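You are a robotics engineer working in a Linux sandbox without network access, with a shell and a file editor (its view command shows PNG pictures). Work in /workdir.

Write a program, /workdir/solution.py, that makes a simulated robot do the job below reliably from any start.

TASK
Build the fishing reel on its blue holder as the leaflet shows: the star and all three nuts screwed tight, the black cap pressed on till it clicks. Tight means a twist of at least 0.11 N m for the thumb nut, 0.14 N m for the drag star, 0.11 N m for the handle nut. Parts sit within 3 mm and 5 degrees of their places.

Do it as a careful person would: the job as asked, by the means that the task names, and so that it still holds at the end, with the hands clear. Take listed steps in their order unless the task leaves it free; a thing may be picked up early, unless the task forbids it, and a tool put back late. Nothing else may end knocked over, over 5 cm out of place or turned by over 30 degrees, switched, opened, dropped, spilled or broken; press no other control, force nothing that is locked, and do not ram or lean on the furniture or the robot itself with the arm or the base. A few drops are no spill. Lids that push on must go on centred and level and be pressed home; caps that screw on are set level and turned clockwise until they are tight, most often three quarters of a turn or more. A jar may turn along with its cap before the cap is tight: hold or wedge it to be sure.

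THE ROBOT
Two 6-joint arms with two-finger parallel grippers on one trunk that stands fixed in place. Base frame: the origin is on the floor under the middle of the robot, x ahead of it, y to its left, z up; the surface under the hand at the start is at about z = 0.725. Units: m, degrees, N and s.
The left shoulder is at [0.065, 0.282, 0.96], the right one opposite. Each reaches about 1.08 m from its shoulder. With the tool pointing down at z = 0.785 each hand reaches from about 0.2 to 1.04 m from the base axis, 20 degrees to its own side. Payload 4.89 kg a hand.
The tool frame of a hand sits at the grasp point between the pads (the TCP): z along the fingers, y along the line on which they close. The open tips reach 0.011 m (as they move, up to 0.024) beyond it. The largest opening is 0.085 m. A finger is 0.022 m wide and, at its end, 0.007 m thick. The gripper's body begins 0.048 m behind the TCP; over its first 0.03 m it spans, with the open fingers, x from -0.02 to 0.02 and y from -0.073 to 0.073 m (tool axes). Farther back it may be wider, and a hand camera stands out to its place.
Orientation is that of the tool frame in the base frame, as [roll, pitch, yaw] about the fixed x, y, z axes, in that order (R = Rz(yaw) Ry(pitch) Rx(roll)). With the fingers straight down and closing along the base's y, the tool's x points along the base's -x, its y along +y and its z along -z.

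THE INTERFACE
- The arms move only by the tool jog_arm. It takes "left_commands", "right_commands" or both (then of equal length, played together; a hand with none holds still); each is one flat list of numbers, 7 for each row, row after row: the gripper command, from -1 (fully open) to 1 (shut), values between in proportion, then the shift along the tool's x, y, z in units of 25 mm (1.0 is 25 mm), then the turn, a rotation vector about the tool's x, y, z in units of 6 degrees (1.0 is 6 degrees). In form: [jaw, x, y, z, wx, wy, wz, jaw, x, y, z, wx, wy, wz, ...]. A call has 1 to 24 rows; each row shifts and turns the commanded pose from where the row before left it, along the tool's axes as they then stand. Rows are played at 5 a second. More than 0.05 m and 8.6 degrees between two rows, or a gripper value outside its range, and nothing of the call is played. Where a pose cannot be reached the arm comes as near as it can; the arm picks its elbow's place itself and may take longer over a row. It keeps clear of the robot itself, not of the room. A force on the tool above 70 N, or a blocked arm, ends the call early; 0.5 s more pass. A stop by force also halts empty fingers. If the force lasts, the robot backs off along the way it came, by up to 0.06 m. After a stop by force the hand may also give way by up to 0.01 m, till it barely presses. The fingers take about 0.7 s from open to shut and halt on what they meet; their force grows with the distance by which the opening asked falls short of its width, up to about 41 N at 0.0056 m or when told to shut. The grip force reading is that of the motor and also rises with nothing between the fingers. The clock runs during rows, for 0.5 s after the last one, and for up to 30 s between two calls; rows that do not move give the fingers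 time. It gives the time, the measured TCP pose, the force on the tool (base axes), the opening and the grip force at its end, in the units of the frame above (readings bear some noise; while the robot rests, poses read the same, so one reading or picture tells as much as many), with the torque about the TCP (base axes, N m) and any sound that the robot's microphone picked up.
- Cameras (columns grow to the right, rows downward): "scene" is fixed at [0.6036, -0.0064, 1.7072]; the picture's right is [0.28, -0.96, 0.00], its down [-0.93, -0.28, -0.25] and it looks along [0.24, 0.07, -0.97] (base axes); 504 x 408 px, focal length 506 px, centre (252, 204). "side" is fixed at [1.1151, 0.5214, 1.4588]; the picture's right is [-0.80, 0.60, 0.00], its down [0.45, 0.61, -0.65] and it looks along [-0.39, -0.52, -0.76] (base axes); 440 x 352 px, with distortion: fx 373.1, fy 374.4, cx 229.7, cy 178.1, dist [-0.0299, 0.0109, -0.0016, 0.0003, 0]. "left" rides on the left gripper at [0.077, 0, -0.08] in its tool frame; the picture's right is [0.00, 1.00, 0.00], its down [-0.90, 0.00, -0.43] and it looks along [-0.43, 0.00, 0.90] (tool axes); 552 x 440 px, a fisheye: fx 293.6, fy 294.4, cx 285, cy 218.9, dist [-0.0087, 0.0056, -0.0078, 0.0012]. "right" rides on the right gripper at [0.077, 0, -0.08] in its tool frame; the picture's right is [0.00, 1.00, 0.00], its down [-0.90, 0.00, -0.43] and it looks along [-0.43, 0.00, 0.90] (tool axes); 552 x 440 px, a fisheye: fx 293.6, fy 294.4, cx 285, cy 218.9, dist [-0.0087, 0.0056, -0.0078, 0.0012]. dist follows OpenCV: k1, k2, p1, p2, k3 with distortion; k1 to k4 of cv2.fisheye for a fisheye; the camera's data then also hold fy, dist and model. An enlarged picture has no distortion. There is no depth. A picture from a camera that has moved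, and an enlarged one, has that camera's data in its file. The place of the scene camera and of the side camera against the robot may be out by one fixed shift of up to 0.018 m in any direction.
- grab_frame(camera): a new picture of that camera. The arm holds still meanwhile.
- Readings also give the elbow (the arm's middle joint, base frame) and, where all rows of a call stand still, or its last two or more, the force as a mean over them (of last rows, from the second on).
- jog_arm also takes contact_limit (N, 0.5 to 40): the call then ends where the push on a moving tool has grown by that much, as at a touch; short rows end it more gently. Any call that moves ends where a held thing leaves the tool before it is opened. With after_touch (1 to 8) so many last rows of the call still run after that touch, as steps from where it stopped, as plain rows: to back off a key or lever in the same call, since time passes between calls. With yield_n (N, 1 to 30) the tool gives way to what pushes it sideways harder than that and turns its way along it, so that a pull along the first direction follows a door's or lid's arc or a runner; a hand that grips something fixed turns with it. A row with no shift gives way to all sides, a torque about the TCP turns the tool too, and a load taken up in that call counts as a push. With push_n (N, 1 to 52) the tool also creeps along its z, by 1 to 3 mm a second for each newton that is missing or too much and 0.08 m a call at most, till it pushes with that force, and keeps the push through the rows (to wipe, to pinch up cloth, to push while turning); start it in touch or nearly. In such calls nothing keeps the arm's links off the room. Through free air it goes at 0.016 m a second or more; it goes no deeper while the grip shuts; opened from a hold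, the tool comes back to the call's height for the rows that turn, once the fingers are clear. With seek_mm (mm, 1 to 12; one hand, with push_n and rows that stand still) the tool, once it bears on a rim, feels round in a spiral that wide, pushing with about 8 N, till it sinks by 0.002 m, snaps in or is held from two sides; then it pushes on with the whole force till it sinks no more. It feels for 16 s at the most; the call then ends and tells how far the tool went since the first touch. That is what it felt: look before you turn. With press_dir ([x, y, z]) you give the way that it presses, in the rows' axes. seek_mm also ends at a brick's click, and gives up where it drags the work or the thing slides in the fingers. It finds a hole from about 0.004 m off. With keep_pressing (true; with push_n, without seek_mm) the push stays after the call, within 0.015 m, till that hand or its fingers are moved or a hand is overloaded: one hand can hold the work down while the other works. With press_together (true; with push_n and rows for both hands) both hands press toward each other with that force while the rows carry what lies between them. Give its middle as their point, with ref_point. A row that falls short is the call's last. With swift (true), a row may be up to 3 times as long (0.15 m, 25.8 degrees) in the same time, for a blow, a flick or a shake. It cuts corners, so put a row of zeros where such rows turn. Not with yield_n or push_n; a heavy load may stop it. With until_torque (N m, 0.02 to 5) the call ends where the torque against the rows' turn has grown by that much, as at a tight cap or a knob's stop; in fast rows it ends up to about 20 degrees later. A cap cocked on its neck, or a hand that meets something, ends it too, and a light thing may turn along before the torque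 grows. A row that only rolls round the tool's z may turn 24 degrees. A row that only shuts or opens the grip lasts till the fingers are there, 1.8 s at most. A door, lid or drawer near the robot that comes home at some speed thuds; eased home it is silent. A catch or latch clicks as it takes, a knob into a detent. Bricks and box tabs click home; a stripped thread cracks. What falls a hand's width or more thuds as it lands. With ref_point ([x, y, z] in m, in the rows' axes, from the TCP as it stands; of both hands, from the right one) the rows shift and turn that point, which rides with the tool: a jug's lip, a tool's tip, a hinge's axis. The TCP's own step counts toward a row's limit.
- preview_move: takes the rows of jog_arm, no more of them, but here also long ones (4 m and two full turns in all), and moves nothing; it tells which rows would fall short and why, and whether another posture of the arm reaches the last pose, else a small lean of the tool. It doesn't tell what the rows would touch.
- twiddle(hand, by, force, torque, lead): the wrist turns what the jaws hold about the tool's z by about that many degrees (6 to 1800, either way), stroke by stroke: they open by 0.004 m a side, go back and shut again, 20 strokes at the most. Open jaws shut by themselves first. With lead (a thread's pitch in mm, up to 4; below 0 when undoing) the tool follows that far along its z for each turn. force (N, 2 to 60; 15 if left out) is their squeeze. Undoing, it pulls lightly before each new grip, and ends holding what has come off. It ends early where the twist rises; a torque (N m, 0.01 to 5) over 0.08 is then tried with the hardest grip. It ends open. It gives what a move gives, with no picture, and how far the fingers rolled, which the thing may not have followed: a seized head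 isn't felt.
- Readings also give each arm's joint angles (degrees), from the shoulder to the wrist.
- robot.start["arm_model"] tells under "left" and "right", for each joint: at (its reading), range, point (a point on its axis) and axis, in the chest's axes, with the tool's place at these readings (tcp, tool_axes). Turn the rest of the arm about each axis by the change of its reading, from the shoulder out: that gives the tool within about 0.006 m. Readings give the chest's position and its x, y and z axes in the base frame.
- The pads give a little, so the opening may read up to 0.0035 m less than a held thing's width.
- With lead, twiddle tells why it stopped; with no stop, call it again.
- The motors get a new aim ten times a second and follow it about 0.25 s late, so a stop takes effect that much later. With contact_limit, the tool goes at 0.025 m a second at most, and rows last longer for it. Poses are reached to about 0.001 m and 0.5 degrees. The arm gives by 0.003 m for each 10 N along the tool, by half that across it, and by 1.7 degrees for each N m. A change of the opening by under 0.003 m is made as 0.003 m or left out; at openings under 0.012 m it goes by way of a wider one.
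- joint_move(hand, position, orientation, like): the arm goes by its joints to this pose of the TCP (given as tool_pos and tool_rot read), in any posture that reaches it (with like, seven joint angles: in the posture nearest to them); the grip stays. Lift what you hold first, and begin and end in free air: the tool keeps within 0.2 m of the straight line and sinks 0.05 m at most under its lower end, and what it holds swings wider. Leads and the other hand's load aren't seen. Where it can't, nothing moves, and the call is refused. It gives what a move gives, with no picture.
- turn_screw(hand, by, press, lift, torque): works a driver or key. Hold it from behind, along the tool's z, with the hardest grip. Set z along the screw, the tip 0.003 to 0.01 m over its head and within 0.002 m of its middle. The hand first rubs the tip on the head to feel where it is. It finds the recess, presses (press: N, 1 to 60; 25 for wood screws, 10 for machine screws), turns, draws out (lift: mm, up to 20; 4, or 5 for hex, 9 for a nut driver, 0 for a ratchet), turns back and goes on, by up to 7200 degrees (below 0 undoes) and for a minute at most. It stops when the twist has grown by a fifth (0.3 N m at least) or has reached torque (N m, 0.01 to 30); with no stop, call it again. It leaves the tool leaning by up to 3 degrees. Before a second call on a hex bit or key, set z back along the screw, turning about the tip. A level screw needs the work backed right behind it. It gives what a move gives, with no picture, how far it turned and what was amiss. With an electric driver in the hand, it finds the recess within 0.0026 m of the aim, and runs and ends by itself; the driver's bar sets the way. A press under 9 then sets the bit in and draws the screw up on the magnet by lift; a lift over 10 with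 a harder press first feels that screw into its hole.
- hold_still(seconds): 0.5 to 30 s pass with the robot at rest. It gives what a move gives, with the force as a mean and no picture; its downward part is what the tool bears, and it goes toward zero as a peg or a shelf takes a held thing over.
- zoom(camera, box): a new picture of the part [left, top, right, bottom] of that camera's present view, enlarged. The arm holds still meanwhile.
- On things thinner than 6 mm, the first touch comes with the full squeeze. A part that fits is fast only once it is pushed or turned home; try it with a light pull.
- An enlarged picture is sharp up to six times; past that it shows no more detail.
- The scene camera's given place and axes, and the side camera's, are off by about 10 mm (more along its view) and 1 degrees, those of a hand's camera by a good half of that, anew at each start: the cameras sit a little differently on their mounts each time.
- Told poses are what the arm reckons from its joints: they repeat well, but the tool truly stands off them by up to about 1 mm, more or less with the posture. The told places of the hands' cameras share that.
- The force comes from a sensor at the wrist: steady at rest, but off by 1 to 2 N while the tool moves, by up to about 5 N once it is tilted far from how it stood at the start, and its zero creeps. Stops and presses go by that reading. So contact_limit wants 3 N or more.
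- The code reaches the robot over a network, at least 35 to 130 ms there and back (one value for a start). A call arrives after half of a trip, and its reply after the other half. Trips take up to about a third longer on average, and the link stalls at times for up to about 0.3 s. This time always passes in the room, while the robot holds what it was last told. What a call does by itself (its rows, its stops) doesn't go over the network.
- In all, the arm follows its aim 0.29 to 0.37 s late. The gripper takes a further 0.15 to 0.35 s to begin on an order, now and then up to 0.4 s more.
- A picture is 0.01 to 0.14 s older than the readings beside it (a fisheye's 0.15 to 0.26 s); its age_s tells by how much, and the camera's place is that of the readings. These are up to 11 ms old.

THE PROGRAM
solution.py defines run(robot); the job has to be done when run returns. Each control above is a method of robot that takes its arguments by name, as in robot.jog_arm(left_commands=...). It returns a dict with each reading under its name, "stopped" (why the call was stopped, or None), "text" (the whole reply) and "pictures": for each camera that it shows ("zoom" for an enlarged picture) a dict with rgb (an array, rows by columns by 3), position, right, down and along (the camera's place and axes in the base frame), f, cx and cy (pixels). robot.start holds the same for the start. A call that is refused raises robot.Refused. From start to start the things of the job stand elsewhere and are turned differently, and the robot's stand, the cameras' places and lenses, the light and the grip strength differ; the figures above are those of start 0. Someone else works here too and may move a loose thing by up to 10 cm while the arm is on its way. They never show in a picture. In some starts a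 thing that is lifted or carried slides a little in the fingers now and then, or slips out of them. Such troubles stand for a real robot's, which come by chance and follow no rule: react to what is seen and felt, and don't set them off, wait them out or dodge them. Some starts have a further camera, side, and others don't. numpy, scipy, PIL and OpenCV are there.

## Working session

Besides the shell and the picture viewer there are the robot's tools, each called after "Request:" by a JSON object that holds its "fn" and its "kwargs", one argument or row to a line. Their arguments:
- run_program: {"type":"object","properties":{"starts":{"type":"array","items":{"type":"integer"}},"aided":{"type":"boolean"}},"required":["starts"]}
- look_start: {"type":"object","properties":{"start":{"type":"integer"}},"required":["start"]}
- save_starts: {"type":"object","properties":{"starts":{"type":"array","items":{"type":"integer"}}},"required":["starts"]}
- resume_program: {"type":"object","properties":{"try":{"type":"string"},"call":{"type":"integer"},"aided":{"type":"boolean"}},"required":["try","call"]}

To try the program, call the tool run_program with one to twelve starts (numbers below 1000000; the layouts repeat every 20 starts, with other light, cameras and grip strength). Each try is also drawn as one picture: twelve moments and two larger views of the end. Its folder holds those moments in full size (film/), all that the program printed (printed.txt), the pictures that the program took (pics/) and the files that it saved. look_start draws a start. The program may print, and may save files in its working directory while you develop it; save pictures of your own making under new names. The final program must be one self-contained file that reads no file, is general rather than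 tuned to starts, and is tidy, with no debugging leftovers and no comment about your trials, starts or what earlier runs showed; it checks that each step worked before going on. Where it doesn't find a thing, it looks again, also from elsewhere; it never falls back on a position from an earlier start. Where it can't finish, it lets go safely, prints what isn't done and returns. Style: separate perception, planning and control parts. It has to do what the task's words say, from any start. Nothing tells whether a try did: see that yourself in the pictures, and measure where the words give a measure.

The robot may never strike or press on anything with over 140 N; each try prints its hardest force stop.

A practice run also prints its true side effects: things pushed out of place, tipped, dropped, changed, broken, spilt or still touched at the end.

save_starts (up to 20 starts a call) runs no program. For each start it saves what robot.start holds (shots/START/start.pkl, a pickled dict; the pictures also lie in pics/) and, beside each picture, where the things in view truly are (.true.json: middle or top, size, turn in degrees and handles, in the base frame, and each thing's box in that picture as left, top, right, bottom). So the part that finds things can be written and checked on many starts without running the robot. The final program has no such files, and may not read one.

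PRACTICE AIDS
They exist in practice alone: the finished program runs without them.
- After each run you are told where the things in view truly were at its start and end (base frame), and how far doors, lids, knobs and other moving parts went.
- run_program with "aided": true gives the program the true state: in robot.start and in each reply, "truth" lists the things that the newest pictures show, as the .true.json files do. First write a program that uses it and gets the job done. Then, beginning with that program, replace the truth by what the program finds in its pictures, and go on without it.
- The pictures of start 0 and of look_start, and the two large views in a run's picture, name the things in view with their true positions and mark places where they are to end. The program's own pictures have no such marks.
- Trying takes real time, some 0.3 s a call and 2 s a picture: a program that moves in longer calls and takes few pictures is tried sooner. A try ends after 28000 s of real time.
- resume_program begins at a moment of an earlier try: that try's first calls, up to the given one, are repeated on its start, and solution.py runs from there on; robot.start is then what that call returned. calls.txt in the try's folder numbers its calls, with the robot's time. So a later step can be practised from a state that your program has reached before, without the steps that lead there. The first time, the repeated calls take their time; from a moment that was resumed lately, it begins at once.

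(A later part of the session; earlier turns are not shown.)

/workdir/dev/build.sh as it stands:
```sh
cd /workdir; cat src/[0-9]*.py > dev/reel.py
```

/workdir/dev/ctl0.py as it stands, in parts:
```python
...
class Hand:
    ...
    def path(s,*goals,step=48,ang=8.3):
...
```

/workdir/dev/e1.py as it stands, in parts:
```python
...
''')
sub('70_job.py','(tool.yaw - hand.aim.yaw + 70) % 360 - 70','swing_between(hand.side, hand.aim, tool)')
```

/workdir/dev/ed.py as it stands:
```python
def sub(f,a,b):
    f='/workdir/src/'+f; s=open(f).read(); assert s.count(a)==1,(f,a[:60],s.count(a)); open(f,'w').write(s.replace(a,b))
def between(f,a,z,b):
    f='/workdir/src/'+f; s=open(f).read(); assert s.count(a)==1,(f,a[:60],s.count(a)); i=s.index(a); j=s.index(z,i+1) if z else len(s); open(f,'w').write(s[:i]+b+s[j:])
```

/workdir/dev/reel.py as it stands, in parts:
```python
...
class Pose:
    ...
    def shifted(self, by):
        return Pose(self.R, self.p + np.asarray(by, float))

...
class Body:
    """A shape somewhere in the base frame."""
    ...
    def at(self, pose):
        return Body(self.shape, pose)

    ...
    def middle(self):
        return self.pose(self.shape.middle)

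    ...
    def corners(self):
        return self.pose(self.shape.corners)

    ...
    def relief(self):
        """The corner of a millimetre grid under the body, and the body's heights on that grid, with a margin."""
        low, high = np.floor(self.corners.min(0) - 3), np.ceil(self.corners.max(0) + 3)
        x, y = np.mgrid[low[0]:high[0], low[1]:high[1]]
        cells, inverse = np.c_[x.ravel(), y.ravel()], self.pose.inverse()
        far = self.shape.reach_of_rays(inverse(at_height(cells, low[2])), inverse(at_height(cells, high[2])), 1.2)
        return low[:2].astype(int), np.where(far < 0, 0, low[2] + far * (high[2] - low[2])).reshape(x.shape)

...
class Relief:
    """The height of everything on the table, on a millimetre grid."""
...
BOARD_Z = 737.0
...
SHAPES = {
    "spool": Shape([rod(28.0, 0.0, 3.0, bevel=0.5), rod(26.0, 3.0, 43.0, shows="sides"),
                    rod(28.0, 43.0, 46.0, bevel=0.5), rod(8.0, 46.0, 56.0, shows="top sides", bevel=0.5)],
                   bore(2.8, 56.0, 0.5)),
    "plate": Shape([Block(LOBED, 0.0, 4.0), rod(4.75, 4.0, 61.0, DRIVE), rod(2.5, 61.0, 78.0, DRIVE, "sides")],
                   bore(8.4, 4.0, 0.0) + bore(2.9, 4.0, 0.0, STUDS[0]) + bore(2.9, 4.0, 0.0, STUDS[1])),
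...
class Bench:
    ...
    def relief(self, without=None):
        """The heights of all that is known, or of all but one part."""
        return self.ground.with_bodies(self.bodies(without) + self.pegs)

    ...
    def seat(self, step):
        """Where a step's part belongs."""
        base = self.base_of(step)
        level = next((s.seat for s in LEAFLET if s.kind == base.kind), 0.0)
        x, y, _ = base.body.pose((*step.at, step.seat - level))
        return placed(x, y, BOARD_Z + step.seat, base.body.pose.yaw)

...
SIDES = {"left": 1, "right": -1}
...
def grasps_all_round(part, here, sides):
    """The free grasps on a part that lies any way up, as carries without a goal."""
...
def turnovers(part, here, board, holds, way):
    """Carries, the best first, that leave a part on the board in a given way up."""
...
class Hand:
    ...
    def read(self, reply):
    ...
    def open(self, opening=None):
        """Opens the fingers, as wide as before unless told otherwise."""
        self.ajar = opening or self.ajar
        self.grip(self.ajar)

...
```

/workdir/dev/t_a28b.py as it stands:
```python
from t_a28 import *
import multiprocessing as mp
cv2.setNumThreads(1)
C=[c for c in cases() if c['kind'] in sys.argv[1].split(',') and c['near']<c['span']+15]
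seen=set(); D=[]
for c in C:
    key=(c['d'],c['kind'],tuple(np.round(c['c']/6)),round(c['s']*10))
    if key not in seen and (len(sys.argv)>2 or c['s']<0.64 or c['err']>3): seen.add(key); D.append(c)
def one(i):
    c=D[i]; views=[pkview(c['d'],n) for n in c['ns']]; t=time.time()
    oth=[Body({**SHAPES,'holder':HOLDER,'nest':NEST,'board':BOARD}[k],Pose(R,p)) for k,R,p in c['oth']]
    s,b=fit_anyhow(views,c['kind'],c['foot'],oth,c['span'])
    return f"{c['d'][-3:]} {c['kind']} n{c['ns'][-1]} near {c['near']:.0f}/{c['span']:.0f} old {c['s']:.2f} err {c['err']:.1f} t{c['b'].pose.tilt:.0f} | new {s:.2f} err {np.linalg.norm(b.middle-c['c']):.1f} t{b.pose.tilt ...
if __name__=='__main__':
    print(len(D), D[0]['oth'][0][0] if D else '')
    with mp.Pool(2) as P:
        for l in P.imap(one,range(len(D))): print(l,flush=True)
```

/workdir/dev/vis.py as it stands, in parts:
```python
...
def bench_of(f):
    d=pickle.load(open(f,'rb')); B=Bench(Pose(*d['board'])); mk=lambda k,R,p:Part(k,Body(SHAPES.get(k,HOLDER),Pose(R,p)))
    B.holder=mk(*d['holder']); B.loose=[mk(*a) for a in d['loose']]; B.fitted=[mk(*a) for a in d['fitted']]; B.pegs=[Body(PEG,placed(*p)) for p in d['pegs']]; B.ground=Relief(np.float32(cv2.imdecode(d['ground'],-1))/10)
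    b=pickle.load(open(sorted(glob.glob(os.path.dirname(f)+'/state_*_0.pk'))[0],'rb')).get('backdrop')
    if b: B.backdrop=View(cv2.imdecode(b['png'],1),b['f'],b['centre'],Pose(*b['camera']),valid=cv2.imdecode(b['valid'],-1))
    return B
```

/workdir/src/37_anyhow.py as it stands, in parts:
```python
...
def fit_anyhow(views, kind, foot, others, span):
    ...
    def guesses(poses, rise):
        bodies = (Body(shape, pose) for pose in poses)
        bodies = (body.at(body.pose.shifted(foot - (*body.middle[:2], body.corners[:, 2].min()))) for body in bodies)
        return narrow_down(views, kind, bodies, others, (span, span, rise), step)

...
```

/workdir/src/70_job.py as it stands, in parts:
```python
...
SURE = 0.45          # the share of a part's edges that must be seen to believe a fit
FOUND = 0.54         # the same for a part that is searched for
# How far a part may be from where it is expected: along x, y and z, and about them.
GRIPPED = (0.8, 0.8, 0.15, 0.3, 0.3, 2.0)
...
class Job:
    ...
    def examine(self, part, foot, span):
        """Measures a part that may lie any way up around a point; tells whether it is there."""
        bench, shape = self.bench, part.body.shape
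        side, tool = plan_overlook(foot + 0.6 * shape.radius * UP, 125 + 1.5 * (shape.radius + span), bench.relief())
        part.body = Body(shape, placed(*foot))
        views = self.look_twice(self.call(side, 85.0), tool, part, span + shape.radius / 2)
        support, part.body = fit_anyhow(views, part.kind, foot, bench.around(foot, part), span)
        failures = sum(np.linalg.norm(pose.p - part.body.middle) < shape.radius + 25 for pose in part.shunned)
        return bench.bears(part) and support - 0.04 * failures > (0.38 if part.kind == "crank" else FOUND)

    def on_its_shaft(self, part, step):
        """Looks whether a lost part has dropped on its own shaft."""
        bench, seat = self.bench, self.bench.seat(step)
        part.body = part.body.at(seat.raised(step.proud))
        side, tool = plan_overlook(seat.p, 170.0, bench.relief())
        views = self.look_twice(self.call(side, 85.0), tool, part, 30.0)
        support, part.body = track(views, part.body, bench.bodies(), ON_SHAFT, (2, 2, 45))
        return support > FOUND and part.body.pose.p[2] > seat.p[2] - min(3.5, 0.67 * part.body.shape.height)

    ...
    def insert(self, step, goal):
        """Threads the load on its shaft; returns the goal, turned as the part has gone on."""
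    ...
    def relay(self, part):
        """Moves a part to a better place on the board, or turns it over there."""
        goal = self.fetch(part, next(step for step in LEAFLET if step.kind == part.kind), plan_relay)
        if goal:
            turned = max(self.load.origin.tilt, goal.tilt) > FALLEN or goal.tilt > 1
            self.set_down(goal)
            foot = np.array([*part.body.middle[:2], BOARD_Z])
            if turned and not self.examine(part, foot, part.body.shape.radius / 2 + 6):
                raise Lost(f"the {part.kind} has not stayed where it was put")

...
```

View /workdir/tmp/m.png

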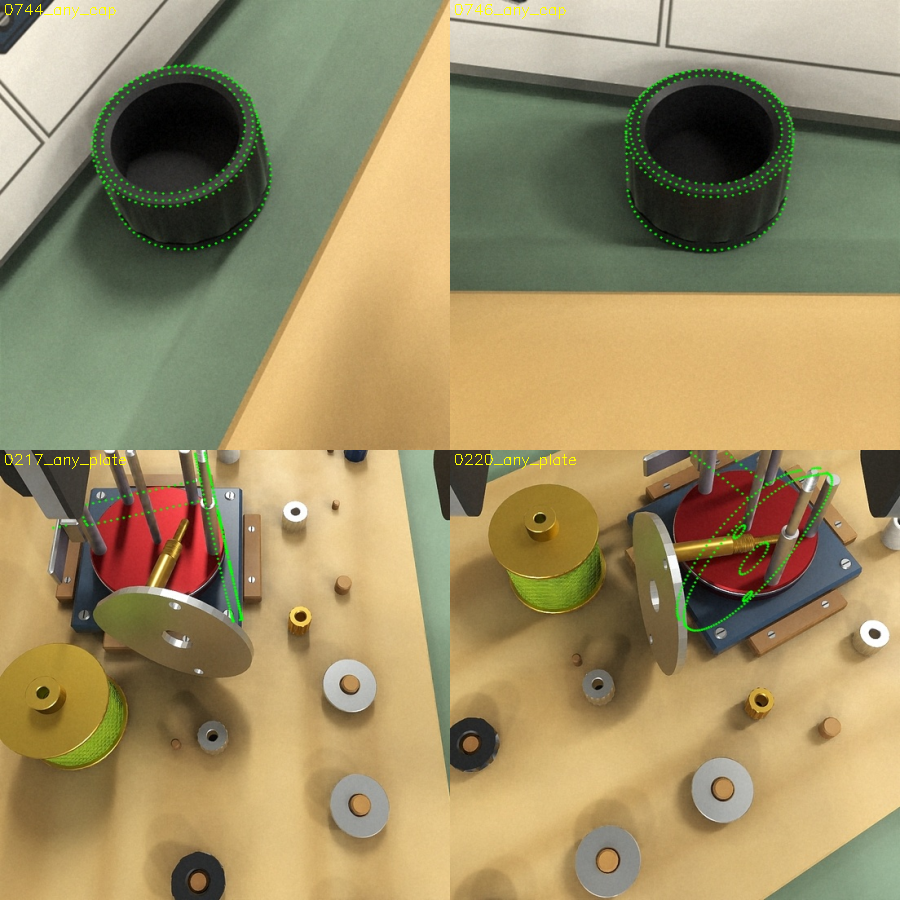

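```bash
cd /workdir/dev; python3 - <<'EOF'
from ed import *
sub('37_anyhow.py','''        bodies = (Body(shape, pose) for pose in poses)
        bodies = (body.at(body.pose.shifted(foot - (*body.middle[:2], body.corners[:, 2].min()))) for body in bodies)
''','''        bodies = (Body(shape, pose.shifted(foot - (*pose(shape.centre)[:2], pose(shape.corners)[:, 2].min())))
                  for pose in poses)
''')
sub('70_job.py','''            foot = np.array([*part.body.middle[:2], BOARD_Z])
''','''            foot = np.array([*part.body.pose(part.body.shape.centre)[:2], BOARD_Z])
''')
sub('70_job.py','''> (0.38 if part.kind == "crank" else FOUND)''','''> FOUND[part.kind]''')
sub('70_job.py','''support > FOUND and part.body.pose.p[2] > seat.p[2] - min(3.5, 0.67 * part.body.shape.height)''','''support > SURE + 0.1 and part.body.pose.p[2] > seat.p[2] - min(3.5, 0.67 * part.body.shape.height)''')
sub('70_job.py','''FOUND = 0.54         # the same for a part that is searched for
''','''FOUND = {**dict.fromkeys(SHAPES, 0.54), "plate": 0.59, "crank": 0.38}     # the same in a search
''')
EOF
sh build.sh; sed -i "s/for c in cases() if c\['kind'\] in sys.argv\[1\].split(',') and c\['near'\]<c\['span'\]+15/for c in cases('029')+cases('028') if c['kind'] in sys.argv[1].split(',') and c['near']<c['span']+22/" t_a28b.py
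cat > /tmp/cap.py <<'EOF'
import sys; sys.path.insert(0,'/workdir/dev')
from vis import *
import collections
d='/workdir/runs/029_start232'; fs=sorted(glob.glob(d+'/state_*.pk')); f=[f for f in fs if int(f.split('state_')[1][:4])<=657][-1]; print(f)
B=bench_of(f); p=[p for p in B.loose if p.kind=='cap'][0]; here=B.relief(p); print(p.body.pose.p,p.body.pose.tilt,B.board.pose.p)
x,y=np.int32(p.body.pose.p[:2]-Relief.ORIGIN); print(here.heights[x-30:x+50:4,y].round())
holds=list(grasps_all_round(p,here,SIDES)); print(len(holds),collections.Counter((h.side,h.site.width,round(180-(p.body.pose@h.grasp).tilt)) for h in holds))
print([len(list(islice(turnovers(p,here,B.board.pose,holds,w),50))) for w in range(3)])
EOF
python3 /tmp/cap.py; time timeout 500 python3 t_a28b.py plate
```

```text
/workdir/runs/029_start232/state_0656_0.pk
[935.78 -66.57 738.23] 179.73009739962512 [790.28  -0.12 737.  ]
[737. 737. 725. 725. 725. 725. 725. 725. 725. 725. 725. 745. 751. 757. 763. 769. 775. 781. 787. 793.]
0 Counter()
[0, 0, 0]
15 holder
225 plate n123 near 35/33 old 0.61 err 1.8 t108 | new 0.61 err 1.8 t108 true t108 32s
234 plate n589 near 47/33 old 0.36 err 14.0 t87 | new 0.65 err 0.9 t92 true t92 33s
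236 plate n220 near 48/33 old 0.34 err 54.2 t94 | new 0.78 err 2.3 t98 true t98 33s
236 plate n228 near 23/33 old 0.55 err 70.9 t133 | new 0.78 err 1.2 t98 true t98 34s
236 plate n371 near 23/33 old 0.43 err 21.4 t73 | new 0.77 err 1.1 t98 true t98 33s
238 plate n241 near 24/33 old 0.34 err 42.5 t110 | new 0.35 err 43.0 t112 true t62 36s
238 plate n275 near 41/33 old 0.49 err 57.8 t124 | new 0.66 err 1.0 t63 true t62 33s
239 plate n116 near 45/33 old 0.38 err 20.0 t107 | new 0.36 err 26.8 t89 true t98 34s
239 plate n153 near 35/33 old 0.57 err 59.1 t112 | new 0.72 err 1.3 t98 true t98 36s
205 plate n260 near 40/33 old 0.45 err 5.6 t104 | new 0.79 err 1.7 t103 true t103 32s
205 plate n292 near 40/33 old 0.44 err 5.7 t104 | new 0.79 err 1.3 t103 true t103 32s
205 plate n396 near 18/33 old 0.35 err 8.6 t104 | new 0.78 err 1.8 t103 true t103 32s
211 plate n204 near 20/33 old 0.63 err 0.8 t97 | new 0.31 err 58.1 t107 true t97 31s
218 plate n123 near 54/33 old 0.41 err 87.6 t123 | new 0.82 err 1.6 t92 true t92 31s
218 plate n211 near 24/33 old 0.46 err 5.2 t92 | new 0.77 err 2.3 t92 true t92 32s
real	4m21.741s
user	8m10.240s
sys	0m0.718s
```

```bash
cd /workdir/dev; sh build.sh; awk 'length>120 {print FILENAME": "FNR": "length}' reel.py; python3 -m pyflakes reel.py 2>&1 | head; python3 - <<'EOF'
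import ast,re,collections
s=open('reel.py').read(); t=ast.parse(s)
names=[n.name for n in ast.walk(t) if isinstance(n,(ast.FunctionDef,ast.ClassDef))]+[x.id for n in t.body if isinstance(n,ast.Assign) for x in n.targets if isinstance(x,ast.Name)]+[(a.asname or a.name) for n in t.body if isinstance(n,(ast.Import,ast.ImportFrom)) for a in n.names]
print('unused',[n for n in set(names) if len(re.findall(r'\b'+re.escape(n)+r'\b',s))<2 and not n.startswith('__')])
print('files',re.findall(r'[^.\w]open\(|pickle|truth|imwrite|os\.',s)); print([l for l in s.splitlines() if 'print(' in l])
EOF
grep -n "#" reel.py | grep -v "# ---" | cut -c1-150; (timeout 400 python3 t_fake.py 0 2>&1 | tail -3) & (timeout 400 python3 t_fake.py 1 2>&1 | tail -3); wait; cp reel.py ../solution.py; cp reel.py solution_030.py
```

```text
python3.13: No module named pyflakes
unused []
files [' open(']
['                print(f"Step {number + 1}, {step.kind}: {trouble}")', '            print(f"Stopped: {trouble}.  Not done: {\', \'.join(step.kind for step in LEAFLET[done:])}.")']
20:# Geometry
307:# The robot's hand and the reel.  A part's frame has its origin in the middle
308:# of its foot, z up, and its axes along the holder's when it is fitted.
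441:# Further sites for a fallen part: the cover's body, the plate's shaft end and faces, and the ends of a round part.
452:THIN = 3.0     # parts lower than this are washers
453:# The turn about its axis after which a part looks the same; the others are round.
455:# The parts that are the same either way up.
501:# How high the board's pegs hold some of the parts.
504:# Logarithms of red over green, of blue over green and of green, each against the board's wood.
522:# Perception
525:FAINT_EDGE = 3.0     # grey levels per pixel at which an edge counts half
699:RESTING = (2.0, 2.0, 0.8, 0.25, 0.25, 3.0)     # doubts about a part that stands where it is expected
1132:# Planning
1139:PLAY = 9.0           # how much wider than a part the fingers open
1140:FALLEN = 32.0        # the tilt beyond which a part has to be set upright first
1581:# Control
1584:GIVE = 0.45          # how far the arm gives for each newton
1585:SNUG = 0.08          # the twist (N m) that tells of a nut meeting its seat
1736:            self.jog([self.aim], None)     # the arm has overshot and is still on its way back
1795:    SHARPNESS = 2.1      # pixels to the millimetre in a scan
1826:# The job
1829:AHEAD = np.array([800.0, 0.0, BOARD_Z])     # the middle of the area in which the holder is looked for
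1831:SURE = 0.45          # the share of a part's edges that must be seen to believe a fit
1832:FOUND = {**dict.fromkeys(SHAPES, 0.54), "plate": 0.59, "crank": 0.38}     # the same in a search
1833:# How far a part may be from where it is expected: along x, y and z, and about them.
1873:    # -- getting about
1902:    # -- finding things
2043:    # -- carrying a part
2124:    # -- the steps
2190:        snug, limit, tight = False, SNUG, 0     # a false alarm raises the limit for the next few strokes
2245:    # -- coping with trouble
2288:        except Exception as trouble:     # whatever it was, the hands must still let go
0 calls 877 sim 1253 contact 111 cpu 99 fitted 17 {}
1 calls 872 sim 1249 contact 111 cpu 99 fitted 17 {}
```

Request:
{"fn": "run_program", "kwargs": {
  "starts": [240,241,245,247,251,254,256,257,258,259]
}}

```text
start 240: the program ran to its end; ended at 1569 s after 1133 calls; force stops 0; side effects: none; picture: runs/030_start240/film.png
truly, at the start (base frame, m): braid spool middle [0.894, 0.156, 0.765], turned -5.0 degrees; drive plate middle [0.9, 0.291, 0.786], turned -90.0 degrees; pinion middle [0.765, 0.06, 0.744], turned 80.0 degrees; ratchet wheel middle [0.81, 0.23, 0.745], turned -90.0 degrees; main gear middle [0.81, 0.305, 0.747], turned -90.0 degrees; carbon washer middle [0.73, 0.32, 0.746], turned -90.0 degrees; steel washer middle [0.73, 0.196, 0.746], turned -90.0 degrees; carbon washer middle [0.73, 0.258, 0.746], turned -90.0 degrees; steel washer middle [0.73, 0.134, 0.746], turned -90.0 degrees; spacer sleeve middle [0.77, 0.186, 0.747], turned -81.0 degrees; side cover middle [0.926, -0.067, 0.757], turned 107.0 degrees; crank handle middle [0.884, -0.246, 0.751], turned 152.0 degrees; thumb nut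 middle [0.79, -0.023, 0.743], turned 28.0 degrees; thumb nut middle [0.839, 0.14, 0.743], turned 156.0 degrees; spool cap middle [0.78, -0.212, 0.744], turned 10.0 degrees; drag star middle [0.81, -0.155, 0.746], turned -90.0 degrees
truly, at the end (base frame, m): braid spool middle [0.841, 0.05, 0.789], turned 4.0 degrees; drive plate middle [0.84, 0.046, 0.848], turned -91.0 degrees; pinion middle [0.84, 0.049, 0.824], turned 18.0 degrees; ratchet wheel middle [0.84, 0.026, 0.816], turned -170.0 degrees; main gear middle [0.84, 0.026, 0.825], turned -161.0 degrees; carbon washer middle [0.84, 0.026, 0.834], turned -163.0 degrees; steel washer middle [0.84, 0.026, 0.836], turned -136.0 degrees; carbon washer middle [0.84, 0.026, 0.831], turned -161.0 degrees; steel washer middle [0.84, 0.026, 0.833], turned -136.0 degrees; spacer sleeve middle [0.84, 0.026, 0.847], turned -131.0 degrees; side cover middle [0.84, 0.046, 0.833], turned -91.0 degrees; crank handle middle [0.84, 0.026, 0.883], turned -93.0 degrees; thumb nut middle [0.807, 0.056, 0.849], turned -7.0 degrees; thumb nut middle [0.874, 0.055, 0.849], turned -163.0 degrees; spool cap middle [0.84, 0.049, 0.85], turned 92.0 degrees; drag star middle [0.84, 0.026, 0.864], turned -63.0 degrees

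start 241: the program ran to its end; ended at 1688 s after 1094 calls; force stops 0; side effects: none; picture: runs/030_start241/film.png
truly, at the start (base frame, m): braid spool middle [0.855, 0.125, 0.765], turned -90.0 degrees; drive plate middle [0.85, 0.241, 0.786], turned -90.0 degrees; pinion middle [0.881, -0.061, 0.744], turned 129.0 degrees; ratchet wheel middle [0.76, 0.18, 0.745], turned -90.0 degrees; main gear middle [0.76, 0.255, 0.747], turned -90.0 degrees; carbon washer middle [0.68, 0.27, 0.746], turned -90.0 degrees; steel washer middle [0.68, 0.146, 0.746], turned -90.0 degrees; carbon washer middle [0.68, 0.208, 0.746], turned -90.0 degrees; steel washer middle [0.68, 0.084, 0.746], turned -90.0 degrees; spacer sleeve middle [0.866, -0.001, 0.747], turned 53.0 degrees; side cover middle [0.848, -0.131, 0.757], turned -90.0 degrees; crank handle middle [0.875, -0.292, 0.751], turned 14.0 degrees; thumb nut middle [0.662, -0.175, 0.743], turned 59.0 degrees; thumb nut middle [0.689, -0.058, 0.743], turned -84.0 degrees; spool cap middle [0.713, -0.205, 0.744], turned -83.0 degrees; drag star middle [0.76, -0.205, 0.746], turned -90.0 degrees
truly, at the end (base frame, m): braid spool middle [0.79, 0.0, 0.789], turned -81.0 degrees; drive plate middle [0.79, -0.004, 0.848], turned -91.0 degrees; pinion middle [0.79, 0.0, 0.824], turned 27.0 degrees; ratchet wheel middle [0.79, -0.024, 0.816], turned -139.0 degrees; main gear middle [0.79, -0.025, 0.825], turned -161.0 degrees; carbon washer middle [0.79, -0.024, 0.834], turned -150.0 degrees; steel washer middle [0.79, -0.024, 0.836], turned -74.0 degrees; carbon washer middle [0.79, -0.025, 0.831], turned -158.0 degrees; steel washer middle [0.789, -0.025, 0.833], turned -136.0 degrees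; spacer sleeve middle [0.79, -0.024, 0.847], turned -8.0 degrees; side cover middle [0.791, -0.004, 0.833], turned -91.0 degrees; crank handle middle [0.79, -0.025, 0.883], turned 88.0 degrees; thumb nut middle [0.824, 0.006, 0.849], turned 62.0 degrees; thumb nut middle [0.757, 0.006, 0.849], turned -48.0 degrees; spool cap middle [0.791, 0.0, 0.85], turned -4.0 degrees; drag star middle [0.79, -0.024, 0.864], turned -65.0 degrees

start 245: the program ran to its end; ended at 1511 s after 1091 calls; force stops 0; side effects: none; picture: runs/030_start245/film.png
truly, at the start (base frame, m): braid spool middle [0.855, 0.125, 0.765], turned -90.0 degrees; drive plate middle [0.85, 0.241, 0.786], turned -90.0 degrees; pinion middle [0.863, 0.027, 0.744], turned -55.0 degrees; ratchet wheel middle [0.76, 0.18, 0.745], turned -90.0 degrees; main gear middle [0.76, 0.255, 0.747], turned -90.0 degrees; carbon washer middle [0.68, 0.27, 0.746], turned -90.0 degrees; steel washer middle [0.68, 0.146, 0.746], turned -90.0 degrees; carbon washer middle [0.68, 0.208, 0.746], turned -90.0 degrees; steel washer middle [0.68, 0.084, 0.746], turned -90.0 degrees; spacer sleeve middle [0.838, 0.074, 0.747], turned -110.0 degrees; side cover middle [0.862, -0.164, 0.757], turned 154.0 degrees; crank handle middle [0.794, -0.308, 0.751], turned -14.0 degrees; thumb nut middle [0.735, 0.13, 0.743], turned 42.0 degrees; thumb nut middle [0.872, -0.08, 0.743], turned -101.0 degrees; spool cap middle [0.894, -0.252, 0.744], turned 77.0 degrees; drag star middle [0.76, -0.205, 0.746], turned -90.0 degrees
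truly, at the end (base frame, m): braid spool middle [0.791, 0.0, 0.789], turned -80.0 degrees; drive plate middle [0.791, -0.003, 0.848], turned -90.0 degrees; pinion middle [0.79, 0.0, 0.824], turned 34.0 degrees; ratchet wheel middle [0.791, -0.024, 0.816], turned -155.0 degrees; main gear middle [0.791, -0.024, 0.825], turned -149.0 degrees; carbon washer middle [0.791, -0.024, 0.834], turned -150.0 degrees; steel washer middle [0.791, -0.024, 0.836], turned -135.0 degrees; carbon washer middle [0.791, -0.024, 0.831], turned -158.0 degrees; steel washer middle [0.791, -0.024, 0.833], turned -136.0 degrees; spacer sleeve middle [0.791, -0.024, 0.847], turned -61.0 degrees; side cover middle [0.791, -0.004, 0.833], turned -90.0 degrees; crank handle middle [0.791, -0.024, 0.883], turned 89.0 degrees; thumb nut middle [0.757, 0.006, 0.849], turned 24.0 degrees; thumb nut middle [0.824, 0.006, 0.849], turned -96.0 degrees; spool cap middle [0.791, 0.0, 0.85], turned 167.0 degrees; drag star middle [0.791, -0.024, 0.864], turned -63.0 degrees

start 247: the program ran to its end; ended at 1731 s after 1196 calls; force stops 0; side effects: none; picture: runs/030_start247/film.png
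truly, at the start (base frame, m): braid spool middle [0.955, 0.025, 0.765], turned -90.0 degrees; drive plate middle [0.95, 0.142, 0.786], turned -90.0 degrees; pinion middle [0.774, -0.196, 0.744], turned -88.0 degrees; ratchet wheel middle [0.86, 0.08, 0.745], turned -90.0 degrees; main gear middle [0.86, 0.155, 0.747], turned -90.0 degrees; carbon washer middle [0.78, 0.17, 0.746], turned -90.0 degrees; steel washer middle [0.78, 0.046, 0.746], turned -90.0 degrees; carbon washer middle [0.78, 0.108, 0.746], turned -90.0 degrees; steel washer middle [0.78, -0.016, 0.746], turned -90.0 degrees; spacer sleeve middle [0.972, -0.061, 0.747], turned -5.0 degrees; side cover middle [0.948, -0.231, 0.757], turned -90.0 degrees; crank handle middle [0.906, -0.408, 0.751], turned 149.0 degrees; thumb nut middle [0.778, -0.233, 0.743], turned 55.0 degrees; thumb nut middle [0.806, -0.172, 0.743], turned -52.0 degrees; spool cap middle [0.866, -0.198, 0.744], turned -56.0 degrees; drag star middle [0.86, -0.305, 0.746], turned -90.0 degrees
truly, at the end (base frame, m): braid spool middle [0.89, -0.1, 0.789], turned -109.0 degrees; drive plate middle [0.89, -0.104, 0.848], turned -91.0 degrees; pinion middle [0.89, -0.1, 0.824], turned -12.0 degrees; ratchet wheel middle [0.889, -0.124, 0.816], turned -50.0 degrees; main gear middle [0.89, -0.124, 0.825], turned -51.0 degrees; carbon washer middle [0.889, -0.125, 0.834], turned -62.0 degrees; steel washer middle [0.889, -0.125, 0.836], turned -49.0 degrees; carbon washer middle [0.89, -0.124, 0.831], turned -38.0 degrees; steel washer middle [0.89, -0.124, 0.833], turned -48.0 degrees; spacer sleeve middle [0.89, -0.124, 0.847], turned 64.0 degrees; side cover middle [0.89, -0.103, 0.833], turned -91.0 degrees; crank handle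 middle [0.889, -0.125, 0.883], turned -92.0 degrees; thumb nut middle [0.923, -0.094, 0.849], turned -14.0 degrees; thumb nut middle [0.856, -0.093, 0.849], turned -69.0 degrees; spool cap middle [0.89, -0.1, 0.85], turned -37.0 degrees; drag star middle [0.889, -0.124, 0.864], turned -72.0 degrees

start 251: the program ran to its end; ended at 1819 s after 1166 calls; force stops 0; side effects: none; picture: runs/030_start251/film.png
truly, at the start (base frame, m): braid spool middle [0.844, 0.082, 0.765], turned -90.0 degrees; drive plate middle [0.85, 0.191, 0.786], turned -90.0 degrees; pinion middle [0.923, -0.123, 0.732], turned 10.0 degrees; ratchet wheel middle [0.76, 0.13, 0.745], turned -90.0 degrees; main gear middle [0.76, 0.205, 0.747], turned -90.0 degrees; carbon washer middle [0.68, 0.22, 0.746], turned -90.0 degrees; steel washer middle [0.68, 0.096, 0.746], turned -90.0 degrees; carbon washer middle [0.68, 0.158, 0.746], turned -90.0 degrees; steel washer middle [0.68, 0.034, 0.746], turned -90.0 degrees; spacer sleeve middle [0.808, -0.138, 0.747], turned 95.0 degrees; side cover middle [0.856, -0.242, 0.757], turned 150.0 degrees; crank handle middle [0.801, -0.389, 0.747], turned -100.0 degrees; thumb nut middle [0.678, -0.09, 0.743], turned -90.0 degrees; thumb nut middle [0.684, -0.043, 0.743], turned -23.0 degrees; spool cap middle [0.722, -0.329, 0.744], turned -156.0 degrees; drag star middle [0.76, -0.255, 0.746], turned -90.0 degrees
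truly, at the end (base frame, m): braid spool middle [0.791, -0.05, 0.789], turned -81.0 degrees; drive plate middle [0.791, -0.054, 0.848], turned -89.0 degrees; pinion middle [0.791, -0.05, 0.824], turned 100.0 degrees; ratchet wheel middle [0.792, -0.074, 0.816], turned -39.0 degrees; main gear middle [0.792, -0.074, 0.825], turned -161.0 degrees; carbon washer middle [0.792, -0.074, 0.834], turned -71.0 degrees; steel washer middle [0.792, -0.074, 0.836], turned -59.0 degrees; carbon washer middle [0.792, -0.074, 0.831], turned -52.0 degrees; steel washer middle [0.792, -0.074, 0.833], turned -46.0 degrees; spacer sleeve middle [0.792, -0.074, 0.847], turned 105.0 degrees; side cover middle [0.791, -0.054, 0.833], turned -90.0 degrees; crank handle middle [0.792, -0.074, 0.883], turned -90.0 degrees; thumb nut middle [0.824, -0.044, 0.849], turned -115.0 degrees; thumb nut middle [0.757, -0.044, 0.849], turned -33.0 degrees; spool cap middle [0.791, -0.05, 0.85], turned -106.0 degrees; drag star middle [0.791, -0.074, 0.864], turned -71.0 degrees
Step 11, cover: the cover is not where it was

start 254: the program ran to its end; ended at 2149 s after 1438 calls; force stops 0; side effects: none; picture: runs/030_start254/film.png
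truly, at the start (base frame, m): braid spool middle [0.955, 0.175, 0.765], turned -90.0 degrees; drive plate middle [0.95, 0.291, 0.786], turned -90.0 degrees; pinion middle [0.891, 0.163, 0.744], turned 44.0 degrees; ratchet wheel middle [0.86, 0.23, 0.745], turned -90.0 degrees; main gear middle [0.86, 0.305, 0.747], turned -90.0 degrees; carbon washer middle [0.78, 0.32, 0.746], turned -90.0 degrees; steel washer middle [0.78, 0.196, 0.746], turned -90.0 degrees; carbon washer middle [0.78, 0.258, 0.746], turned -90.0 degrees; steel washer middle [0.78, 0.134, 0.746], turned -90.0 degrees; spacer sleeve middle [0.803, 0.045, 0.747], turned 137.0 degrees; side cover middle [0.948, -0.081, 0.757], turned -90.0 degrees; crank handle middle [1.003, -0.225, 0.751], turned -169.0 degrees; thumb nut middle [0.839, 0.132, 0.743], turned 179.0 degrees; thumb nut middle [0.81, -0.044, 0.743], turned -63.0 degrees; spool cap middle [0.838, -0.209, 0.744], turned 126.0 degrees; drag star middle [0.86, -0.155, 0.746], turned -90.0 degrees
truly, at the end (base frame, m): braid spool middle [0.89, 0.049, 0.789], turned -90.0 degrees; drive plate middle [0.89, 0.046, 0.848], turned -91.0 degrees; pinion middle [0.89, 0.049, 0.824], turned -23.0 degrees; ratchet wheel middle [0.89, 0.025, 0.816], turned -138.0 degrees; main gear middle [0.89, 0.025, 0.825], turned -151.0 degrees; carbon washer middle [0.89, 0.025, 0.834], turned -153.0 degrees; steel washer middle [0.89, 0.025, 0.836], turned -142.0 degrees; carbon washer middle [0.89, 0.025, 0.831], turned -151.0 degrees; steel washer middle [0.89, 0.025, 0.833], turned -140.0 degrees; spacer sleeve middle [0.89, 0.025, 0.847], turned 136.0 degrees; side cover middle [0.891, 0.046, 0.833], turned -90.0 degrees; crank handle middle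 [0.89, 0.025, 0.883], turned -91.0 degrees; thumb nut middle [0.857, 0.056, 0.849], turned 163.0 degrees; thumb nut middle [0.924, 0.055, 0.849], turned -52.0 degrees; spool cap middle [0.891, 0.049, 0.85], turned -165.0 degrees; drag star middle [0.89, 0.025, 0.864], turned -63.0 degrees

start 256: the program ran to its end; ended at 2125 s after 1394 calls; force stops 0; side effects: none; picture: runs/030_start256/film.png
truly, at the start (base frame, m): braid spool middle [0.931, 0.05, 0.765], turned -4.0 degrees; drive plate middle [0.95, 0.191, 0.786], turned -90.0 degrees; pinion middle [0.806, -0.005, 0.744], turned 7.0 degrees; ratchet wheel middle [0.86, 0.13, 0.745], turned -90.0 degrees; main gear middle [0.86, 0.205, 0.747], turned -90.0 degrees; carbon washer middle [0.78, 0.22, 0.746], turned -90.0 degrees; steel washer middle [0.78, 0.096, 0.746], turned -90.0 degrees; carbon washer middle [0.78, 0.158, 0.746], turned -90.0 degrees; steel washer middle [0.78, 0.034, 0.746], turned -90.0 degrees; spacer sleeve middle [0.85, -0.134, 0.747], turned -34.0 degrees; side cover middle [0.973, -0.188, 0.757], turned -58.0 degrees; crank handle middle [0.95, -0.33, 0.751], turned -112.0 degrees; thumb nut middle [0.806, -0.078, 0.743], turned 154.0 degrees; thumb nut middle [0.855, 0.062, 0.743], turned 38.0 degrees; spool cap middle [0.866, -0.341, 0.744], turned 37.0 degrees; drag star middle [0.86, -0.255, 0.746], turned -90.0 degrees
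truly, at the end (base frame, m): braid spool middle [0.89, -0.05, 0.789], turned 6.0 degrees; drive plate middle [0.89, -0.054, 0.848], turned -91.0 degrees; pinion middle [0.89, -0.051, 0.824], turned -48.0 degrees; ratchet wheel middle [0.89, -0.074, 0.816], turned -50.0 degrees; main gear middle [0.89, -0.075, 0.825], turned -139.0 degrees; carbon washer middle [0.89, -0.074, 0.834], turned -73.0 degrees; steel washer middle [0.89, -0.074, 0.836], turned -49.0 degrees; carbon washer middle [0.89, -0.074, 0.831], turned -51.0 degrees; steel washer middle [0.89, -0.074, 0.833], turned -51.0 degrees; spacer sleeve middle [0.89, -0.074, 0.847], turned -45.0 degrees; side cover middle [0.89, -0.054, 0.833], turned -91.0 degrees; crank handle middle [0.89, -0.075, 0.883], turned -92.0 degrees; thumb nut middle [0.856, -0.044, 0.849], turned 148.0 degrees; thumb nut middle [0.923, -0.045, 0.849], turned 30.0 degrees; spool cap middle [0.89, -0.05, 0.85], turned 79.0 degrees; drag star middle [0.89, -0.074, 0.864], turned -79.0 degrees
Step 14, cap: the cap is not where it was
Step 14, cap: the cap has not clicked

start 257: the program ran to its end; ended at 2642 s after 1439 calls; force stops 0; side effects: none; picture: runs/030_start257/film.png
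truly, at the start (base frame, m): braid spool middle [0.905, 0.025, 0.765], turned -90.0 degrees; drive plate middle [0.9, 0.141, 0.786], turned -90.0 degrees; pinion middle [0.878, -0.029, 0.744], turned 80.0 degrees; ratchet wheel middle [0.81, 0.08, 0.745], turned -90.0 degrees; main gear middle [0.81, 0.155, 0.747], turned -90.0 degrees; carbon washer middle [0.73, 0.17, 0.746], turned -90.0 degrees; steel washer middle [0.73, 0.046, 0.746], turned -90.0 degrees; carbon washer middle [0.73, 0.108, 0.746], turned -90.0 degrees; steel washer middle [0.73, -0.016, 0.746], turned -90.0 degrees; spacer sleeve middle [0.792, 0.029, 0.747], turned 33.0 degrees; side cover middle [0.905, -0.226, 0.757], turned -73.0 degrees; crank handle middle [0.807, -0.41, 0.751], turned -173.0 degrees; thumb nut middle [0.724, -0.092, 0.743], turned 95.0 degrees; thumb nut middle [0.811, -0.188, 0.743], turned 85.0 degrees; spool cap middle [0.973, -0.302, 0.737], turned -94.0 degrees; drag star middle [0.81, -0.305, 0.746], turned -90.0 degrees
truly, at the end (base frame, m): braid spool middle [0.84, -0.1, 0.789], turned -171.0 degrees; drive plate middle [0.84, -0.105, 0.848], turned -90.0 degrees; pinion middle [0.839, -0.101, 0.824], turned 113.0 degrees; ratchet wheel middle [0.84, -0.125, 0.816], turned -29.0 degrees; main gear middle [0.84, -0.125, 0.825], turned -50.0 degrees; carbon washer middle [0.84, -0.125, 0.834], turned -61.0 degrees; steel washer middle [0.84, -0.125, 0.836], turned -57.0 degrees; carbon washer middle [0.84, -0.125, 0.831], turned -50.0 degrees; steel washer middle [0.84, -0.125, 0.833], turned -44.0 degrees; spacer sleeve middle [0.84, -0.125, 0.847], turned 55.0 degrees; side cover middle [0.84, -0.105, 0.833], turned -90.0 degrees; crank handle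 middle [0.807, -0.41, 0.751], turned -173.0 degrees; thumb nut middle [0.806, -0.094, 0.849], turned 22.0 degrees; thumb nut middle [0.873, -0.095, 0.849], turned 57.0 degrees; spool cap middle [0.973, -0.302, 0.737], turned -94.0 degrees; drag star middle [0.81, -0.305, 0.746], turned -90.0 degrees
Step 1, spool: the fingers met something beside the spool
Step 1, spool: nothing is between the fingers
Step 14, cap: the cap cannot be taken as it lies
Step 14, cap: no cap is in sight
Step 14, cap: nothing is between the fingers
Step 14, cap: the cap cannot be taken as it lies
Step 14, cap: nothing is between the fingers
Step 14, cap: the cap cannot be taken as it lies
Step 14, cap: the cap cannot be taken as it lies
Step 14, cap: the cap cannot be taken as it lies
Step 14, cap: the cap cannot be taken as it lies
Stopped: the cap cannot be taken as it lies.  Not done: cap, star, crank, handle nut.

start 258: the program ran to its end; ended at 1611 s after 1081 calls; force stops 0; side effects: none; picture: runs/030_start258/film.png
truly, at the start (base frame, m): braid spool middle [0.825, 0.122, 0.765], turned 93.0 degrees; drive plate middle [0.85, 0.241, 0.786], turned -90.0 degrees; pinion middle [0.692, 0.021, 0.744], turned 8.0 degrees; ratchet wheel middle [0.76, 0.18, 0.745], turned -90.0 degrees; main gear middle [0.76, 0.255, 0.747], turned -90.0 degrees; carbon washer middle [0.68, 0.27, 0.746], turned -90.0 degrees; steel washer middle [0.68, 0.146, 0.746], turned -90.0 degrees; carbon washer middle [0.68, 0.208, 0.746], turned -90.0 degrees; steel washer middle [0.68, 0.084, 0.746], turned -90.0 degrees; spacer sleeve middle [0.721, -0.078, 0.747], turned -170.0 degrees; side cover middle [0.848, -0.131, 0.757], turned -90.0 degrees; crank handle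 middle [0.756, -0.309, 0.751], turned -146.0 degrees; thumb nut middle [0.733, 0.134, 0.743], turned -137.0 degrees; thumb nut middle [0.678, -0.088, 0.743], turned -90.0 degrees; spool cap middle [0.732, -0.151, 0.744], turned -126.0 degrees; drag star middle [0.76, -0.205, 0.746], turned -90.0 degrees
truly, at the end (base frame, m): braid spool middle [0.79, -0.001, 0.789], turned 102.0 degrees; drive plate middle [0.791, -0.004, 0.848], turned -90.0 degrees; pinion middle [0.79, -0.001, 0.824], turned 64.0 degrees; ratchet wheel middle [0.791, -0.025, 0.816], turned -136.0 degrees; main gear middle [0.79, -0.024, 0.825], turned -150.0 degrees; carbon washer middle [0.791, -0.025, 0.834], turned -150.0 degrees; steel washer middle [0.791, -0.025, 0.836], turned -74.0 degrees; carbon washer middle [0.791, -0.025, 0.831], turned -159.0 degrees; steel washer middle [0.791, -0.024, 0.833], turned -146.0 degrees; spacer sleeve middle [0.79, -0.025, 0.847], turned -131.0 degrees; side cover middle [0.791, -0.004, 0.833], turned -90.0 degrees; crank handle middle [0.79, -0.025, 0.883], turned -91.0 degrees; thumb nut middle [0.824, 0.005, 0.849], turned -164.0 degrees; thumb nut middle [0.757, 0.006, 0.849], turned -98.0 degrees; spool cap middle [0.791, -0.001, 0.85], turned 172.0 degrees; drag star middle [0.791, -0.025, 0.864], turned -63.0 degrees

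start 259: the program ran to its end; ended at 1562 s after 1179 calls; force stops 0; side effects: none; picture: runs/030_start259/film.png
truly, at the start (base frame, m): braid spool middle [0.855, 0.175, 0.765], turned -90.0 degrees; drive plate middle [0.85, 0.291, 0.786], turned -90.0 degrees; pinion middle [0.876, 0.077, 0.744], turned 170.0 degrees; ratchet wheel middle [0.76, 0.23, 0.745], turned -90.0 degrees; main gear middle [0.76, 0.305, 0.747], turned -90.0 degrees; carbon washer middle [0.68, 0.32, 0.746], turned -90.0 degrees; steel washer middle [0.68, 0.196, 0.746], turned -90.0 degrees; carbon washer middle [0.68, 0.258, 0.746], turned -90.0 degrees; steel washer middle [0.68, 0.134, 0.746], turned -90.0 degrees; spacer sleeve middle [0.752, -0.037, 0.747], turned 166.0 degrees; side cover middle [0.869, -0.076, 0.757], turned 150.0 degrees; crank handle middle [0.775, -0.253, 0.751], turned 33.0 degrees; thumb nut middle [0.796, 0.183, 0.743], turned 1.0 degrees; thumb nut middle [0.694, -0.025, 0.743], turned -178.0 degrees; spool cap middle [0.889, -0.262, 0.744], turned -55.0 degrees; drag star middle [0.76, -0.155, 0.746], turned -90.0 degrees
truly, at the end (base frame, m): braid spool middle [0.791, 0.049, 0.789], turned -71.0 degrees; drive plate middle [0.792, 0.046, 0.848], turned -89.0 degrees; pinion middle [0.791, 0.049, 0.824], turned 101.0 degrees; ratchet wheel middle [0.792, 0.026, 0.816], turned -157.0 degrees; main gear middle [0.792, 0.025, 0.825], turned -160.0 degrees; carbon washer middle [0.792, 0.025, 0.834], turned -151.0 degrees; steel washer middle [0.791, 0.026, 0.836], turned -135.0 degrees; carbon washer middle [0.792, 0.026, 0.831], turned -158.0 degrees; steel washer middle [0.792, 0.026, 0.833], turned -130.0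 degrees; spacer sleeve middle [0.792, 0.025, 0.847], turned 117.0 degrees; side cover middle [0.791, 0.046, 0.833], turned -90.0 degrees; crank handle middle [0.792, 0.025, 0.883], turned 90.0 degrees; thumb nut middle [0.824, 0.055, 0.849], turned -17.0 degrees; thumb nut middle [0.757, 0.055, 0.849], turned 167.0 degrees; spool cap middle [0.791, 0.049, 0.85], turned -14.0 degrees; drag star middle [0.792, 0.026, 0.864], turned -61.0 degrees
Step 1, spool: the spool is not where it was
```

```bash
cd /workdir/runs
ls 030_start257 030_start257/film; ls 030_start257/pics | wc -l; ls 030_start257/pics | tail -4; head -3 030_start257/calls.txt | cut -c1-250; tail -3 030_start257/calls.txt | cut -c1-250; for s in 240 241 245 247 251 254 256 257 258 259; do ls -la --time-style=full-iso 030_start$s/film.png | awk '{print $7}'; done
```

```text
030_start257:
calls.txt
film
film.png
pics
printed.txt
solution.py

030_start257/film:
00_0s.png
01_54s.png
02_114s.png
03_269s.png
04_450s.png
05_694s.png
06_948s.png
07_1168s.png
08_1401s.png
09_1841s.png
10_2231s.png
11_2642s.png
834
994_zoom.json
994_zoom.png
999_zoom.json
999_zoom.png
1 2.7 s jog_arm
2 5.0 s jog_arm
3 5.0 s grab_frame
1437 2637.0 s jog_arm
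1438 2637.9 s jog_arm
1439 2642.2 s jog_arm
00:00:00.000000000
00:00:00.000000000
00:00:00.000000000
00:00:00.000000000
00:00:00.000000000
00:00:00.000000000
00:00:00.000000000
00:00:00.000000000
00:00:00.000000000
00:00:00.000000000
```

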